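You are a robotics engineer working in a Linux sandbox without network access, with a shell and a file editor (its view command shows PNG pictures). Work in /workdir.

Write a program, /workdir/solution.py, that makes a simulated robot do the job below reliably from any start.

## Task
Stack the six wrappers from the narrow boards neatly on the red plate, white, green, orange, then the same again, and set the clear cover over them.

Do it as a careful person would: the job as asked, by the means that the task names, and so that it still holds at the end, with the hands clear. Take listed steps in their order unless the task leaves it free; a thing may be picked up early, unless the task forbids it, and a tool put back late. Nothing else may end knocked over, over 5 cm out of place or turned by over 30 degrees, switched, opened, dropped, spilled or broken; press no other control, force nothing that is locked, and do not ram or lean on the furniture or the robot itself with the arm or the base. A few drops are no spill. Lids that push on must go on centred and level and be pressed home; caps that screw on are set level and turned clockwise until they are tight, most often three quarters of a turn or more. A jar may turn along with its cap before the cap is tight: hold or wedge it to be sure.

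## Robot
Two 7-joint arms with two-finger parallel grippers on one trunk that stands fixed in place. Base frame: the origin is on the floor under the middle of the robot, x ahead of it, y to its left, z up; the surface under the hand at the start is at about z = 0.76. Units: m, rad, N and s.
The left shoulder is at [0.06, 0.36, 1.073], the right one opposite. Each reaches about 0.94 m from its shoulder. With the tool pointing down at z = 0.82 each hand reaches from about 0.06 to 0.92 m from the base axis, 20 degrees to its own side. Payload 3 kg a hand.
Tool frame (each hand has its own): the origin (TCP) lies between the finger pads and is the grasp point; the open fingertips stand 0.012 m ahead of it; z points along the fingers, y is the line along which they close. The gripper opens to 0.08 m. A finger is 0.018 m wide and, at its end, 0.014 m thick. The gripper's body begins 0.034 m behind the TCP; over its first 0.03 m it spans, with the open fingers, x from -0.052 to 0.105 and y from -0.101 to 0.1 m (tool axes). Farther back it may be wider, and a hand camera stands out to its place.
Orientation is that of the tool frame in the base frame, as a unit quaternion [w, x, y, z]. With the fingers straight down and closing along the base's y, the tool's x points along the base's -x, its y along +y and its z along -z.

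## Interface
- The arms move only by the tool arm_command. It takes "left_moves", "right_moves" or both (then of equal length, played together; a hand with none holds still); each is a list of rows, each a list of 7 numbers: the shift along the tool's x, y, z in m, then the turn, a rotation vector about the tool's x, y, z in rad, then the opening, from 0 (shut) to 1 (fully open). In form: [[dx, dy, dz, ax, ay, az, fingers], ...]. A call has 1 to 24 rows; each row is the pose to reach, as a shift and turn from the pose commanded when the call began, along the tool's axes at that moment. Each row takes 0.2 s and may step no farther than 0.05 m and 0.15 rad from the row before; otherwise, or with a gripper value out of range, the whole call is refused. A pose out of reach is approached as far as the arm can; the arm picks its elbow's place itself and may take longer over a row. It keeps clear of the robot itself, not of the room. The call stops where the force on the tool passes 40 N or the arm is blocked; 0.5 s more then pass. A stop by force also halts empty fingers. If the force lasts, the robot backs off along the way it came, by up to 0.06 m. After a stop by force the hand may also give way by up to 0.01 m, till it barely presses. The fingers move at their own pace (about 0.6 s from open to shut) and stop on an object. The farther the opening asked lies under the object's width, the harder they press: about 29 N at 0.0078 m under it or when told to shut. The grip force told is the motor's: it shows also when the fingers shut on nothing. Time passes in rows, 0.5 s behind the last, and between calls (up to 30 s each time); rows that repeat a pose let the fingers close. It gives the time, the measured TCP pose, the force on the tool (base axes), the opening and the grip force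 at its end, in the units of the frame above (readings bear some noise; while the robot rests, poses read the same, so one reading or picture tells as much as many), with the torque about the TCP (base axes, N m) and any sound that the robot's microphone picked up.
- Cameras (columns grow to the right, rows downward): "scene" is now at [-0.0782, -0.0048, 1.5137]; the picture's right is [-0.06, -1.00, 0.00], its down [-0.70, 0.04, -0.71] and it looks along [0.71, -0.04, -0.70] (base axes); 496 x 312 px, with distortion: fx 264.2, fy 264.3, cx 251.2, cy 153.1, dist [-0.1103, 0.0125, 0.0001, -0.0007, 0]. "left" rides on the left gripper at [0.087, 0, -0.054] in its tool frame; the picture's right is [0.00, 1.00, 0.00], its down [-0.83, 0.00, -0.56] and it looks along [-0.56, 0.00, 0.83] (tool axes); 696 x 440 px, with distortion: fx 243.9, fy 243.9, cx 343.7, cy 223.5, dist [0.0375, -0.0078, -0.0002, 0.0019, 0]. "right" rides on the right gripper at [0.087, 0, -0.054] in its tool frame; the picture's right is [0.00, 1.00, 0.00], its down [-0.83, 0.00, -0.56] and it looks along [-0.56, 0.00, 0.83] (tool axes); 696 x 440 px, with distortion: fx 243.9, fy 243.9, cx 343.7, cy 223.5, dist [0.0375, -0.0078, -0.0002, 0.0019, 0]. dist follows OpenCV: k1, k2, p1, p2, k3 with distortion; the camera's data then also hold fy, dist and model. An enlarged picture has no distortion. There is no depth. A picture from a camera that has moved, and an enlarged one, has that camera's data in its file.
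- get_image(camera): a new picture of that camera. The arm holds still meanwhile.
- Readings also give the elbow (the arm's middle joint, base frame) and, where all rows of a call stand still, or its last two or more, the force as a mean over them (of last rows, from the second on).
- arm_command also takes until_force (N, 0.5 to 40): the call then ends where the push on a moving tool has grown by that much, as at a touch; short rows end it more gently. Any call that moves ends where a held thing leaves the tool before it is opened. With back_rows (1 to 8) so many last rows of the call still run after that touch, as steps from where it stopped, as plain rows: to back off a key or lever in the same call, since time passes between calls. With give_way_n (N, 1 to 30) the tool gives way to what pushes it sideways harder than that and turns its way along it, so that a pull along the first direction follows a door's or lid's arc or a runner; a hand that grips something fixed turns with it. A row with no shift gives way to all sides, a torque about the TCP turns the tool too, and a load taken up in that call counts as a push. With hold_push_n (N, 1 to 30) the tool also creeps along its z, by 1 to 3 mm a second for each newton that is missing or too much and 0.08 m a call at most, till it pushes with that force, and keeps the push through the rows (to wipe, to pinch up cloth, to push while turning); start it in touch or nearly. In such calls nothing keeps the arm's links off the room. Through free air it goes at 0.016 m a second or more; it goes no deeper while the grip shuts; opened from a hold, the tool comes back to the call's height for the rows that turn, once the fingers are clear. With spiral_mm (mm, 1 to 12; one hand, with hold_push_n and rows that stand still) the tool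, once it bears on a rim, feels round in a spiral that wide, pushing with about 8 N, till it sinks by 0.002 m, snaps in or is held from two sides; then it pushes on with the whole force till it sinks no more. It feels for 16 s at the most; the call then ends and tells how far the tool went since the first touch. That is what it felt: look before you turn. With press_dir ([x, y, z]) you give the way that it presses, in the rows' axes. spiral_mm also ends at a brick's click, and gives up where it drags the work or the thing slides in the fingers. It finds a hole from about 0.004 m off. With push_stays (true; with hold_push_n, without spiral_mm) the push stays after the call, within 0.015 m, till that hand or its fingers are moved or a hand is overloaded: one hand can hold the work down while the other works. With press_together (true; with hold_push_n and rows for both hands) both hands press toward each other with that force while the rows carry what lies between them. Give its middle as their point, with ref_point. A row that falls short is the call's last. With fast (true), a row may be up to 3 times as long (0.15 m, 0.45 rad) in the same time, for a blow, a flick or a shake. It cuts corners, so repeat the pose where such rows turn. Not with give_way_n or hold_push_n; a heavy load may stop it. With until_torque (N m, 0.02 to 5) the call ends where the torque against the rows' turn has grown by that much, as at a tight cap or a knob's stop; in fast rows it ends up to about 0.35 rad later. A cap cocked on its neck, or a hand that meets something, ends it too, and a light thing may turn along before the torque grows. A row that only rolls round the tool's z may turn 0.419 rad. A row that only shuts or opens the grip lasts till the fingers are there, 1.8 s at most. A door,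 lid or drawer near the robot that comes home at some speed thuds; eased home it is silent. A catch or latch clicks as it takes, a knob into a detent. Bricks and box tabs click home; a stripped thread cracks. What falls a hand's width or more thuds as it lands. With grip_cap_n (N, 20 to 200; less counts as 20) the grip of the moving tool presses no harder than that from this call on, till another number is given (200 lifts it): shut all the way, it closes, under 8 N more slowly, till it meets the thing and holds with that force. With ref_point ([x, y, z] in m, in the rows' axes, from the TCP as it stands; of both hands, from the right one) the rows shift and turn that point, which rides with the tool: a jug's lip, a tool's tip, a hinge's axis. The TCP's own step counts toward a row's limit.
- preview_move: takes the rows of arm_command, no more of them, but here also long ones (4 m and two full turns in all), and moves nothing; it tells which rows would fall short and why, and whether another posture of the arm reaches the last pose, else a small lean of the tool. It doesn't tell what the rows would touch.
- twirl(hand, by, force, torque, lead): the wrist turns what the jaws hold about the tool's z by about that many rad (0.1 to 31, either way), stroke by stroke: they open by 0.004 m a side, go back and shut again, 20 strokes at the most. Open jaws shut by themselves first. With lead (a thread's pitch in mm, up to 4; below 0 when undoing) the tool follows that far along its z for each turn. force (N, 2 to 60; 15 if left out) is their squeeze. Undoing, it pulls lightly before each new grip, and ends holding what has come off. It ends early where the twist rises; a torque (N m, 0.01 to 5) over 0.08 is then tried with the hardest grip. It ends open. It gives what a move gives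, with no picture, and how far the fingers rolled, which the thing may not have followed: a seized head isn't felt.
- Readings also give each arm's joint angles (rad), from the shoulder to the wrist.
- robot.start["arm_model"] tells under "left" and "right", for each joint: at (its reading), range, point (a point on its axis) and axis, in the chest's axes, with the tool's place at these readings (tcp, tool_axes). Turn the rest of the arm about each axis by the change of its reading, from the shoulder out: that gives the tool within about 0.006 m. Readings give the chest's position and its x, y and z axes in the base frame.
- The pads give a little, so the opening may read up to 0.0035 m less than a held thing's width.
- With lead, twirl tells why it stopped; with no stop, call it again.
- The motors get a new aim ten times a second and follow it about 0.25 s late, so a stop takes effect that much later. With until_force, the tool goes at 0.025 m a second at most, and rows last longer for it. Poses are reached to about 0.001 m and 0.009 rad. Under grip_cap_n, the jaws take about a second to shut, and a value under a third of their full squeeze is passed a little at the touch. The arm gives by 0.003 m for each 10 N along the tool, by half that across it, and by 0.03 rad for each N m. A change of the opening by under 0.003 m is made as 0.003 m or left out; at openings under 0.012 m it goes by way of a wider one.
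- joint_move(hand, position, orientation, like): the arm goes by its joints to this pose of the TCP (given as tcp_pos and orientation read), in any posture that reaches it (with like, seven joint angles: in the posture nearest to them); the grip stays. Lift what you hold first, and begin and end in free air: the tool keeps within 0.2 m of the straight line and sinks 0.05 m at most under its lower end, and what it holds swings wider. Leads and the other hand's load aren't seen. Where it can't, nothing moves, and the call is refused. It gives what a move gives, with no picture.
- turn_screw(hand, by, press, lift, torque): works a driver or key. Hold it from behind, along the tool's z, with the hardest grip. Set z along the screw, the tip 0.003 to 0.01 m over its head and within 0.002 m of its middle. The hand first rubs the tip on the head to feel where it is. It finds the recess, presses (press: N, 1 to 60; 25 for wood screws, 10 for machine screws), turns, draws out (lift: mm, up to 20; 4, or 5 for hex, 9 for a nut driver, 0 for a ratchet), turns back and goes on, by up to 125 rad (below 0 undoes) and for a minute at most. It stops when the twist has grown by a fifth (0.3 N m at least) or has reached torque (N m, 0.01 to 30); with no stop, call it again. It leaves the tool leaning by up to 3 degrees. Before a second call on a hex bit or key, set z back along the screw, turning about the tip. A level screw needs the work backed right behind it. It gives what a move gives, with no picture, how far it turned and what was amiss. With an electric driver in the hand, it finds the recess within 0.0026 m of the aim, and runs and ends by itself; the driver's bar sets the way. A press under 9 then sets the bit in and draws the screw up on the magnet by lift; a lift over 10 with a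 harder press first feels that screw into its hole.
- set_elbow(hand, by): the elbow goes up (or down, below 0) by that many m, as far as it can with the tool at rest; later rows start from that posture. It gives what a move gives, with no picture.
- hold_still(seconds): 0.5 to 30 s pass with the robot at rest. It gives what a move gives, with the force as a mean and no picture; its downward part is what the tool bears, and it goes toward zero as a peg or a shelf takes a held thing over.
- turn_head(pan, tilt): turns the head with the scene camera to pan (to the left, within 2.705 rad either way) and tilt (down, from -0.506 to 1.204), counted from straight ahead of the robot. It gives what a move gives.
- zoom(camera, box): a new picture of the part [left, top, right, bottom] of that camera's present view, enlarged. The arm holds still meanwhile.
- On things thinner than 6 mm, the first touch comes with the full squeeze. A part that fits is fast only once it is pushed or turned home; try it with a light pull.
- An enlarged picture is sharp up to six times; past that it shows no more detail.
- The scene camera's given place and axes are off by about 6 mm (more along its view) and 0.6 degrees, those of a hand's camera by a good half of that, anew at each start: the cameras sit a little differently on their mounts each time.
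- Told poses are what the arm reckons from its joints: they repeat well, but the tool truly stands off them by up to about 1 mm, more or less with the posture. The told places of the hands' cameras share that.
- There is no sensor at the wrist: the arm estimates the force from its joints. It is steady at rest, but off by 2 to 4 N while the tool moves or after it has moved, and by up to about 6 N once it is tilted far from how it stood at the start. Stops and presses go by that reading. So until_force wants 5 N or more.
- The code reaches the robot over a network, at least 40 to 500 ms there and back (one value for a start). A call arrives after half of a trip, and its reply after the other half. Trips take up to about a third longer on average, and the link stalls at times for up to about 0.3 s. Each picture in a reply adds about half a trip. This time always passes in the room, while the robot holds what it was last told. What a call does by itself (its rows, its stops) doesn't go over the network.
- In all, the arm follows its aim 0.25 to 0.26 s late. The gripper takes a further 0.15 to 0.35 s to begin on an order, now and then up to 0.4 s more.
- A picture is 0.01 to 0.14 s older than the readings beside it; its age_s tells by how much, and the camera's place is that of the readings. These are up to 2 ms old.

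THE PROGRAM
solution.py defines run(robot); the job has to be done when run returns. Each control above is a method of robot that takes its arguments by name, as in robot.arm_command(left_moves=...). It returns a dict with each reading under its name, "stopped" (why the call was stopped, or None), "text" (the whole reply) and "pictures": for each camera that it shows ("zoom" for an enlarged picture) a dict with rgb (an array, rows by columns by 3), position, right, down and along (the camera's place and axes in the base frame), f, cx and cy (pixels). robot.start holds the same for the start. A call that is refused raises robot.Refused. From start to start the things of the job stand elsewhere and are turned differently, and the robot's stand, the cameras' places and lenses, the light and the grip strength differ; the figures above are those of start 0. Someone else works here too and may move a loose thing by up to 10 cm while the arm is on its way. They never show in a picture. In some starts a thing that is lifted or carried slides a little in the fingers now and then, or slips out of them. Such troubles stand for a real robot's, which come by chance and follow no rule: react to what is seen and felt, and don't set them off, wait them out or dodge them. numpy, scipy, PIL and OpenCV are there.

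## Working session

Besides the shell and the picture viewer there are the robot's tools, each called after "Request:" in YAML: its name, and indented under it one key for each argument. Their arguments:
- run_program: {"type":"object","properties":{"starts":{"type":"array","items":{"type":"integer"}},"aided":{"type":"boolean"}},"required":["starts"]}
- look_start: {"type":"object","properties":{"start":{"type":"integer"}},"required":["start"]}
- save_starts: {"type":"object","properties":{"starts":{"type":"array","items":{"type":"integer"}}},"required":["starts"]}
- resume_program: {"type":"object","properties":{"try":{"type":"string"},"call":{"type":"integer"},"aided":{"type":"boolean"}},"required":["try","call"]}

Start 0 reads:
time: 0.0
left_tcp_pos: [0.5095, 0.2713, 1.0441]
left_orientation: [0.0, 0.0, 1.0, 0.0]
left_contact_force: [0.0, 0.0, 0.0]
left_wrist_torque: [0.0, 0.0, 0.0]
left_finger_gap: 0.08
left_finger_force: 0.0
left_joint angles: [0.103, -0.236, 0.089, 2.405, 0.024, 0.97, 0.176]
left_elbow: [0.0649, 0.352, 1.3991]
right_tcp_pos: [0.5291, -0.1742, 1.0583]
right_orientation: [0.0, 0.0, 1.0, 0.0]
right_contact_force: [0.0, 0.0, 0.0]
right_wrist_torque: [0.0, 0.0, 0.0]
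right_finger_gap: 0.08
right_finger_force: 0.1
right_joint angles: [0.278, -0.113, 0.096, 2.238, 0.012, 1.018, 0.367]
right_elbow: [0.1021, -0.3398, 1.3961]
chest position: [0.0002, 0.0001, 1.0729]
chest axes: [[1.0, 0.0004, 0.0], [-0.0004, 1.0, 0.0], [0.0, 0.0, 1.0]]
head pan, tilt: [-0.056, 0.775]
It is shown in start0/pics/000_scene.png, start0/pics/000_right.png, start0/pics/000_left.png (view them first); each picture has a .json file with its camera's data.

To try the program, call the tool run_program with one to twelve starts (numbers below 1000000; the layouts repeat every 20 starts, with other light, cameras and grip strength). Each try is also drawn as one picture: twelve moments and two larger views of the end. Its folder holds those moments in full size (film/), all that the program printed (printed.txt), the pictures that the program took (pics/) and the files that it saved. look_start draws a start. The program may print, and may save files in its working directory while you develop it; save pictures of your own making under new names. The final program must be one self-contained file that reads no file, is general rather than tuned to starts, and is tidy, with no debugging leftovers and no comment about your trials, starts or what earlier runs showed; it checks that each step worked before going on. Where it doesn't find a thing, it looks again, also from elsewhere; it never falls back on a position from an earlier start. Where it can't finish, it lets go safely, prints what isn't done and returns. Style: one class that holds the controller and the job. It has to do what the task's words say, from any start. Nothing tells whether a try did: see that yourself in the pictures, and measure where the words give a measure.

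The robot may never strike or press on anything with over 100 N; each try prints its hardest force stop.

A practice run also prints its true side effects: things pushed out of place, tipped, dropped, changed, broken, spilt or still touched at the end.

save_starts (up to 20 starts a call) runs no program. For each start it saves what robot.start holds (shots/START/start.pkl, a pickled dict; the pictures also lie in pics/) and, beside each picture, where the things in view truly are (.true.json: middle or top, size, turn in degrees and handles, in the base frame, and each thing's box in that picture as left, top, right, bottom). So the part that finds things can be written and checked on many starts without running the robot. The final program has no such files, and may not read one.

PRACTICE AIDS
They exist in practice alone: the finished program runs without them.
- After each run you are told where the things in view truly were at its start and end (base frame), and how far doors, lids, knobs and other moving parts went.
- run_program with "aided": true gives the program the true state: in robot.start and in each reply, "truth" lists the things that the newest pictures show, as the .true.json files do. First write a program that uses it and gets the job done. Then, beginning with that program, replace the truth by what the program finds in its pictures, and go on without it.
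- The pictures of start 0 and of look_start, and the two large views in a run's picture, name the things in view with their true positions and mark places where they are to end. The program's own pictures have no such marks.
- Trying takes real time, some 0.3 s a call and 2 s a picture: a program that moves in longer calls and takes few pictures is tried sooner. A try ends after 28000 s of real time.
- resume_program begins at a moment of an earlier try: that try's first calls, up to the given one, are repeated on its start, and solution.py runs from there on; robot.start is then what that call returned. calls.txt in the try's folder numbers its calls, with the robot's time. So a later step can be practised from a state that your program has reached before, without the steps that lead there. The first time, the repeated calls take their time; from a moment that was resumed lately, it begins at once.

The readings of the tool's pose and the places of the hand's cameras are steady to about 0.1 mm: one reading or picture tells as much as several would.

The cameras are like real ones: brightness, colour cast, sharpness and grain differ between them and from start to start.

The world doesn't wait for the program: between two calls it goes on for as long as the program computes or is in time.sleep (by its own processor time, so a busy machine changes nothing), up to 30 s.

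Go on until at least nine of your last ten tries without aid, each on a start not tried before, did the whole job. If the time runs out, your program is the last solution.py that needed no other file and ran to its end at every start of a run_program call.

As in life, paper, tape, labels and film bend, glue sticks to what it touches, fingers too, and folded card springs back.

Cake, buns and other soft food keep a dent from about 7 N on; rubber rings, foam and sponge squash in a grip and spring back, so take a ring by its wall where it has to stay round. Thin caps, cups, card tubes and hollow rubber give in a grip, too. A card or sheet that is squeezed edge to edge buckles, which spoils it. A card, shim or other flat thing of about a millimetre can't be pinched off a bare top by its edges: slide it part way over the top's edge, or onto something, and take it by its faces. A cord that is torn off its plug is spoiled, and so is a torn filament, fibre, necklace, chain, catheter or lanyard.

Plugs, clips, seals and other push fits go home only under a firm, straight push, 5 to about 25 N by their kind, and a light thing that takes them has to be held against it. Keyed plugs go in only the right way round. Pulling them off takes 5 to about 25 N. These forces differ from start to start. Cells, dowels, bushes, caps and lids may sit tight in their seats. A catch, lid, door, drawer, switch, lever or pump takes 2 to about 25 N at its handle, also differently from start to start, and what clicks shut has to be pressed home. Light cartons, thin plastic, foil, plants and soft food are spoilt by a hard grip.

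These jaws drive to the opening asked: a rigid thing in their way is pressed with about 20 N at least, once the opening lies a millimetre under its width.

```bash
cd /workdir; ls -laR . | head -50; cat start0/pics/*.json; nproc; python3 -c "import cv2, numpy, scipy; print(cv2.__version__, numpy.__version__, scipy.__version__)"; python3 --version
```

```text
.:
total 16
drwxr-xr-x  4 agent agent 4096 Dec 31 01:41 .
drwxr-xr-x 22 root  root  4096 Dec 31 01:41 ..
drwxr-xr-x  2 agent agent 4096 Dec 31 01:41 pics
drwxr-xr-x  3 agent agent 4096 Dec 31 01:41 start0

./pics:
total 8
drwxr-xr-x 2 agent agent 4096 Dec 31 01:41 .
drwxr-xr-x 4 agent agent 4096 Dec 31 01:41 ..

./start0:
total 12
drwxr-xr-x 3 agent agent 4096 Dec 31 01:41 .
drwxr-xr-x 4 agent agent 4096 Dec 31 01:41 ..
drwxr-xr-x 2 agent agent 4096 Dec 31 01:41 pics

./start0/pics:
total 1004
drwxr-xr-x 2 agent agent   4096 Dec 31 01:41 .
drwxr-xr-x 3 agent agent   4096 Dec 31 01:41 ..
-rw-r--r-- 1 agent agent    274 Jan  1  1970 000_left.json
-rw-r--r-- 1 agent agent 354632 Jan  1  1970 000_left.png
-rw-r--r-- 1 agent agent    274 Jan  1  1970 000_right.json
-rw-r--r-- 1 agent agent 397411 Jan  1  1970 000_right.png
-rw-r--r-- 1 agent agent    277 Jan  1  1970 000_scene.json
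-rw-r--r-- 1 agent agent 247160 Jan  1  1970 000_scene.png
{"position": [0.4237, 0.2702, 1.097], "right": [-0.0009, 1.0, -0.0003], "down": [0.8259, 0.0009, 0.5639], "along": [0.5639, 0.0002, -0.8259], "f": 243.9, "cx": 343.7, "cy": 223.5, "fy": 243.9, "dist": [0.0375, -0.0078, -0.0002, 0.0019, 0], "model": "radial", "age_s": 0.102}{"position": [0.443, -0.1744, 1.1112], "right": [-0.001, 1.0, -0.0005], "down": [0.8261, 0.0011, 0.5637], "along": [0.5637, 0.0001, -0.8261], "f": 243.9, "cx": 343.7, "cy": 223.5, "fy": 243.9, "dist": [0.0375, -0.0078, -0.0002, 0.0019, 0], "model": "radial", "age_s": 0.109}{"position": [-0.0782, -0.0048, 1.5137], "right": [-0.055, -0.9985, 0.0], "down": [-0.699, 0.0385, -0.7141], "along": [0.713, -0.0393, -0.7001], "f": 264.2, "cx": 251.2, "cy": 153.1, "fy": 264.3, "dist": [-0.1103, 0.0125, 0.0001, -0.0007, 0], "model": "radial", "age_s": 0.092}2
4.12.0 2.3.5 1.16.1
Python 3.13.15
```

View /workdir/start0/pics/000_scene.png

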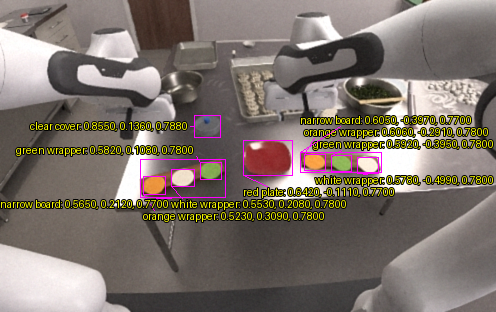

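View /workdir/start0/pics/000_right.png

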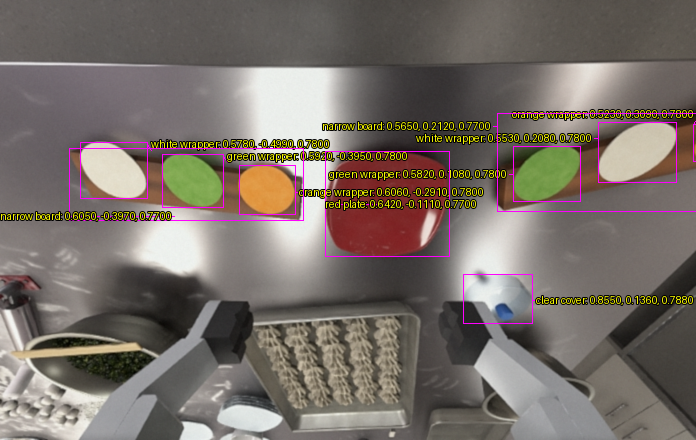

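View /workdir/start0/pics/000_left.png

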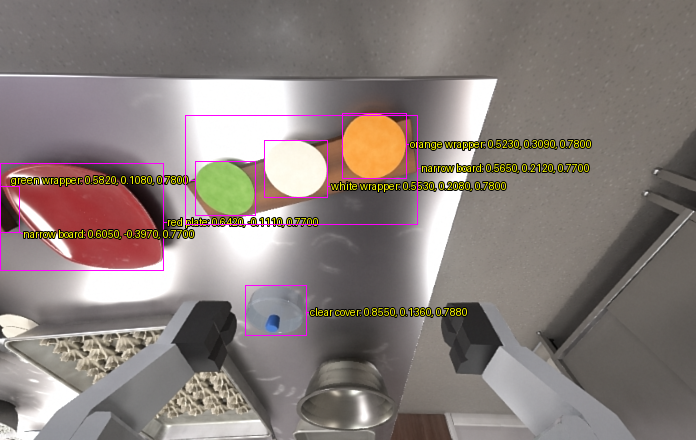

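Request:
save_starts:
  starts: [0,1,2,3,4,5,6,7,8,9,10,11,12,13,14,15,16,17,18,19]

```text
shots/0: start.pkl, pics/000_scene.true.json, pics/000_right.true.json, pics/000_left.true.json
shots/1: start.pkl, pics/000_scene.true.json, pics/000_right.true.json, pics/000_left.true.json
shots/2: start.pkl, pics/000_scene.true.json, pics/000_right.true.json, pics/000_left.true.json
shots/3: start.pkl, pics/000_scene.true.json, pics/000_right.true.json, pics/000_left.true.json
shots/4: start.pkl, pics/000_scene.true.json, pics/000_right.true.json, pics/000_left.true.json
shots/5: start.pkl, pics/000_scene.true.json, pics/000_right.true.json, pics/000_left.true.json
shots/6: start.pkl, pics/000_scene.true.json, pics/000_right.true.json, pics/000_left.true.json
shots/7: start.pkl, pics/000_scene.true.json, pics/000_right.true.json, pics/000_left.true.json
shots/8: start.pkl, pics/000_scene.true.json, pics/000_right.true.json, pics/000_left.true.json
shots/9: start.pkl, pics/000_scene.true.json, pics/000_right.true.json, pics/000_left.true.json
shots/10: start.pkl, pics/000_scene.true.json, pics/000_right.true.json, pics/000_left.true.json
shots/11: start.pkl, pics/000_scene.true.json, pics/000_right.true.json, pics/000_left.true.json
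shots/12: start.pkl, pics/000_scene.true.json, pics/000_right.true.json, pics/000_left.true.json
shots/13: start.pkl, pics/000_scene.true.json, pics/000_right.true.json, pics/000_left.true.json
shots/14: start.pkl, pics/000_scene.true.json, pics/000_right.true.json, pics/000_left.true.json
shots/15: start.pkl, pics/000_scene.true.json, pics/000_right.true.json, pics/000_left.true.json
shots/16: start.pkl, pics/000_scene.true.json, pics/000_right.true.json, pics/000_left.true.json
shots/17: start.pkl, pics/000_scene.true.json, pics/000_right.true.json, pics/000_left.true.json
shots/18: start.pkl, pics/000_scene.true.json, pics/000_right.true.json, pics/000_left.true.json
shots/19: start.pkl, pics/000_scene.true.json, pics/000_right.true.json, pics/000_left.true.json
```

```bash
cd /workdir; ls -R shots/0; cat shots/0/pics/000_scene.true.json; echo; python3 -c "
import pickle
d=pickle.load(open('shots/0/start.pkl','rb'))
for k,v in d.items():
    if k=='pictures':
        for c,p in v.items(): print(c,{a:(b.shape if hasattr(b,'shape') else b) for a,b in p.items()})
    else: print(k,repr(v))
"
```

```text
shots/0:
pics
start.pkl

shots/0/pics:
000_left.json
000_left.png
000_left.true.json
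000_right.json
000_right.png
000_right.true.json
000_scene.json
000_scene.png
000_scene.true.json
{"time_s": 0.0, "things": [{"name": "white wrapper", "centre": [0.553, 0.208, 0.78], "corners": [[0.522, 0.234, 0.781], [0.533, 0.173, 0.78], [0.588, 0.189, 0.781], [0.572, 0.243, 0.781]], "top_z": 0.781, "own_corners": [[0.588, 0.189, 0.781], [0.572, 0.243, 0.781], [0.518, 0.227, 0.78], [0.533, 0.173, 0.78]], "lies_open": 1.0, "box": [171, 169, 194, 186]}, {"name": "white wrapper", "centre": [0.578, -0.499, 0.78], "corners": [[0.542, -0.517, 0.779], [0.603, -0.532, 0.781], [0.609, -0.475, 0.781], [0.554, -0.468, 0.78]], "top_z": 0.781, "own_corners": [[0.603, -0.532, 0.781], [0.609, -0.475, 0.781], [0.554, -0.468, 0.78], [0.546, -0.523, 0.78]], "lies_open": 1.0, "box": [357, 157, 378, 173]}, {"name": "green wrapper", "centre": [0.582, 0.108, 0.78], "corners": [[0.546, 0.127, 0.78], [0.563, 0.073, 0.78], [0.618, 0.088, 0.781], [0.601, 0.142, 0.781]], "top_z": 0.781, "own_corners": [[0.618, 0.088, 0.781], [0.601, 0.142, 0.781], [0.546, 0.127, 0.78], [0.563, 0.073, 0.78]], "lies_open": 1.0, "box": [200, 162, 221, 179]}, {"name": "green wrapper", "centre": [0.592, -0.395, 0.78], "corners": [[0.555, -0.414, 0.779], [0.609, -0.43, 0.781], [0.628, -0.377, 0.781], [0.58, -0.357, 0.781]], "top_z": 0.781, "own_corners": [[0.616, -0.426, 0.781], [0.624, -0.371, 0.781], [0.568, -0.364, 0.78], [0.559, -0.42, 0.78]], "lies_open": 1.0, "box": [331, 155, 351, 171]}, {"name": "orange wrapper", "centre": [0.523, 0.309, 0.78], "corners": [[0.489, 0.328, 0.78], [0.504, 0.274, 0.78], [0.558, 0.29, 0.781], [0.543, 0.345, 0.781]], "top_z": 0.781, "own_corners": [[0.558, 0.29, 0.781], [0.543, 0.345, 0.781], [0.489, 0.328, 0.78], [0.504, 0.274, 0.78]], "lies_open": 1.0, "box": [143, 176, 165, 194]},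 {"name": "orange wrapper", "centre": [0.606, -0.291, 0.78], "corners": [[0.579, -0.321, 0.781], [0.63, -0.323, 0.781], [0.632, -0.262, 0.781], [0.581, -0.258, 0.78]], "top_z": 0.781, "own_corners": [[0.63, -0.323, 0.781], [0.637, -0.267, 0.781], [0.581, -0.258, 0.78], [0.574, -0.315, 0.78]], "lies_open": 1.0, "box": [304, 154, 325, 170]}, {"name": "clear cover", "centre": [0.855, 0.136, 0.788], "size": [0.114, 0.114, 0.056], "yaw": -107.0, "tilt": 0, "foot_top_z": [0.76, 0.816], "box": [194, 115, 220, 137]}, {"name": "red plate", "centre": [0.642, -0.111, 0.77], "size": [0.188, 0.188, 0.02], "yaw": 179.0, "tilt": 0, "foot_top_z": [0.76, 0.781], "box": [243, 140, 292, 175]}, {"name": "narrow board", "centre": [0.565, 0.212, 0.77], "size": [0.31, 0.07, 0.02], "yaw": -74.0, "tilt": 0, "foot_top_z": [0.76, 0.78], "box": [140, 159, 225, 197]}, {"name": "narrow board", "centre": [0.605, -0.397, 0.77], "size": [0.31, 0.07, 0.02], "yaw": -98.0, "tilt": 0, "foot_top_z": [0.76, 0.78], "box": [300, 152, 381, 172]}]}
stopped None
text 'time: 0.0\nleft_tcp_pos: [0.5095, 0.2713, 1.0441]\nleft_orientation: [0.0, 0.0, 1.0, 0.0]\nleft_contact_force: [0.0, 0.0, 0.0]\nleft_wrist_torque: [0.0, 0.0, 0.0]\nleft_finger_gap: 0.08\nleft_finger_force: 0.0\nleft_joint angles: [0.103, -0.236, 0.089, 2.405, 0.024, 0.97, 0.176]\nleft_elbow: [0.0649, 0.352, 1.3991]\nright_tcp_pos: [0.5291, -0.1742, 1.0583]\nright_orientation: [0.0, 0.0, 1.0, 0.0]\nright_contact_force: [0.0, 0.0, 0.0]\nright_wrist_torque: [0.0, 0.0, 0.0]\nright_finger_gap: 0.08\nright_finger_force: 0.1\nright_joint angles: [0.278, -0.113, 0.096, 2.238, 0.012, 1.018, 0.367]\nright_elbow: [0.1021, -0.3398, 1.3961]\nchest position: [0.0002, 0.0001, 1.0729]\nchest axes: [[1.0, 0.0004, 0.0], [-0.0004, 1.0, 0.0], [0.0, 0.0, 1.0]]\nhead pan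, tilt: [-0.056, 0.775]'
time 0.0
left_tcp_pos [0.5095, 0.2713, 1.0441]
left_orientation [0.0, 0.0, 1.0, 0.0]
left_contact_force [0.0, 0.0, 0.0]
left_wrist_torque [0.0, 0.0, 0.0]
left_finger_gap 0.08
left_finger_force 0.0
left_joint angles [0.103, -0.236, 0.089, 2.405, 0.024, 0.97, 0.176]
left_elbow [0.0649, 0.352, 1.3991]
right_tcp_pos [0.5291, -0.1742, 1.0583]
right_orientation [0.0, 0.0, 1.0, 0.0]
right_contact_force [0.0, 0.0, 0.0]
right_wrist_torque [0.0, 0.0, 0.0]
right_finger_gap 0.08
right_finger_force 0.1
right_joint angles [0.278, -0.113, 0.096, 2.238, 0.012, 1.018, 0.367]
right_elbow [0.1021, -0.3398, 1.3961]
chest position [0.0002, 0.0001, 1.0729]
chest axes [[1.0, 0.0004, 0.0], [-0.0004, 1.0, 0.0], [0.0, 0.0, 1.0]]
head pan, tilt [-0.056, 0.775]
scene {'position': (3,), 'right': (3,), 'down': (3,), 'along': (3,), 'f': 264.2, 'cx': 251.2, 'cy': 153.1, 'fy': 264.3, 'dist': (5,), 'model': 'radial', 'age_s': 0.092, 'rgb': (312, 496, 3)}
right {'position': (3,), 'right': (3,), 'down': (3,), 'along': (3,), 'f': 243.9, 'cx': 343.7, 'cy': 223.5, 'fy': 243.9, 'dist': (5,), 'model': 'radial', 'age_s': 0.109, 'rgb': (440, 696, 3)}
left {'position': (3,), 'right': (3,), 'down': (3,), 'along': (3,), 'f': 243.9, 'cx': 343.7, 'cy': 223.5, 'fy': 243.9, 'dist': (5,), 'model': 'radial', 'age_s': 0.102, 'rgb': (440, 696, 3)}
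arm_model {'left': {'at': [0.10367, -0.23544, 0.08884, 2.40454, 0.02496, 0.97093, 0.17593], 'range': [[-2.86234, 2.86234], [-1.72788, 1.72788], [-2.86234, 2.86234], [0.10472, 3.03687], [-2.86234, 2.86234], [-0.57596, 3.12414], [-3.64774, 2.07694]], 'point': [[0.06, 0.36, 0.0], [0.06, 0.36, 0.0], [-0.0133, 0.3676, 0.3073], [0.0654, 0.3521, 0.3265], [0.4231, 0.2864, 0.178], [0.4231, 0.2864, 0.178], [0.5098, 0.271, 0.0711]], 'axis': [[0.0, 0.0, -1.0], [0.1035, 0.9946, 0.0], [0.232, -0.0241, -0.9724], [0.1889, 0.9818, 0.0207], [-0.8131, 0.1446, 0.5639], [0.1752, 0.9845, 0.0001], [-0.0008, 0.0, 1.0]], 'slides': [False, False, False, False, False, False, False], 'tcp': [0.5099, 0.271, -0.0289], 'tool_axes': [[-1.0, 0.0001, -0.0008], [0.0001, 1.0, 0.0], [0.0008, 0.0, -1.0]]}, 'right': {'at': [0.27751, -0.11397, 0.09687, 2.23664, 0.01274, 1.01788, 0.36722], 'range': [[-2.86234, 2.86234], [-1.72788, 1.72788], [-2.86234, 2.86234], [0.10472, 3.03687], [-2.86234, 2.86234], [-0.57596, 3.12414], [-3.64774, 2.07694]], 'point': [[0.06, -0.36, 0.0], [0.06, -0.36, 0.0], [0.0254, -0.3699, 0.3139], [0.1017, -0.3398, 0.3233], [0.4469, -0.206, 0.192], [0.4469, -0.206, 0.192], [0.5291, -0.1744, 0.0851]], 'axis': [[0.0, 0.0, 1.0], [-0.274, 0.9617, 0.0], [-0.1094, -0.0312, 0.9935], [-0.365, 0.9309, -0.011], [0.7946, 0.3054, -0.5247], [-0.3588, 0.9334, -0.0002], [0.0006, 0.0001, -1.0]], 'slides': [False, False, False, False, False, False, False], 'tcp': [0.5291, -0.1744, -0.0149], 'tool_axes': [[-1.0, 0.0001, -0.0006], [0.0001, 1.0, 0.0001], [0.0006, 0.0001, -1.0]]}}
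```

```bash
cd /workdir; python3 -c "
import json,pickle,numpy as np
for s in range(20):
    d=pickle.load(open(f'shots/{s}/start.pkl','rb'))
    T={}
    for c in ['scene','left','right']:
        for t in json.load(open(f'shots/{s}/pics/000_{c}.true.json'))['things']:
            T[(t['name'],tuple(t['centre']))]=t
    print('==',s,d['left_tcp_pos'],d['right_tcp_pos'],d['chest position'],d['head pan, tilt'],len(T))
    for k,t in sorted(T.items()):
        if 'wrapper' in k[0]:
            oc=np.array(t['own_corners']); dia=np.linalg.norm(oc[0]-oc[2])
            print('  ',k,round(dia,4),t['top_z'])
        else: print('  ',k,t['size'],t['yaw'],t['foot_top_z'])
"
python3 -c "
from PIL import Image
W=Image.new('RGB',(496*4,312*5))
for s in range(20):
    W.paste(Image.open(f'/workdir/shots/{s}/pics/000_scene.png'),(496*(s%4),312*(s//4)))
W.save('/tmp/scenes.png')
"
```

```text
== 0 [0.5095, 0.2713, 1.0441] [0.5291, -0.1742, 1.0583] [0.0002, 0.0001, 1.0729] [-0.056, 0.775] 10
   ('clear cover', (0.855, 0.136, 0.788)) [0.114, 0.114, 0.056] -107.0 [0.76, 0.816]
   ('green wrapper', (0.582, 0.108, 0.78)) 0.0819 0.781
   ('green wrapper', (0.592, -0.395, 0.78)) 0.0784 0.781
   ('narrow board', (0.565, 0.212, 0.77)) [0.31, 0.07, 0.02] -74.0 [0.76, 0.78]
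   ('narrow board', (0.605, -0.397, 0.77)) [0.31, 0.07, 0.02] -98.0 [0.76, 0.78]
   ('orange wrapper', (0.523, 0.309, 0.78)) 0.0788 0.781
   ('orange wrapper', (0.606, -0.291, 0.78)) 0.0814 0.781
   ('red plate', (0.642, -0.111, 0.77)) [0.188, 0.188, 0.02] 179.0 [0.76, 0.781]
   ('white wrapper', (0.553, 0.208, 0.78)) 0.0797 0.781
   ('white wrapper', (0.578, -0.499, 0.78)) 0.0806 0.781
== 1 [0.5768, 0.3168, 1.0636] [0.5264, -0.1536, 1.0318] [-0.0, -0.0001, 1.0731] [-0.246, 0.867] 16
   ('clear cover', (0.771, 0.093, 0.788)) [0.114, 0.114, 0.056] 35.0 [0.76, 0.816]Traceback (most recent call last):
  File "<string>", line 14, in <module>
    else: print('  ',k,t['size'],t['yaw'],t['foot_top_z'])
                       ~^^^^^^^^
KeyError: 'size'
```

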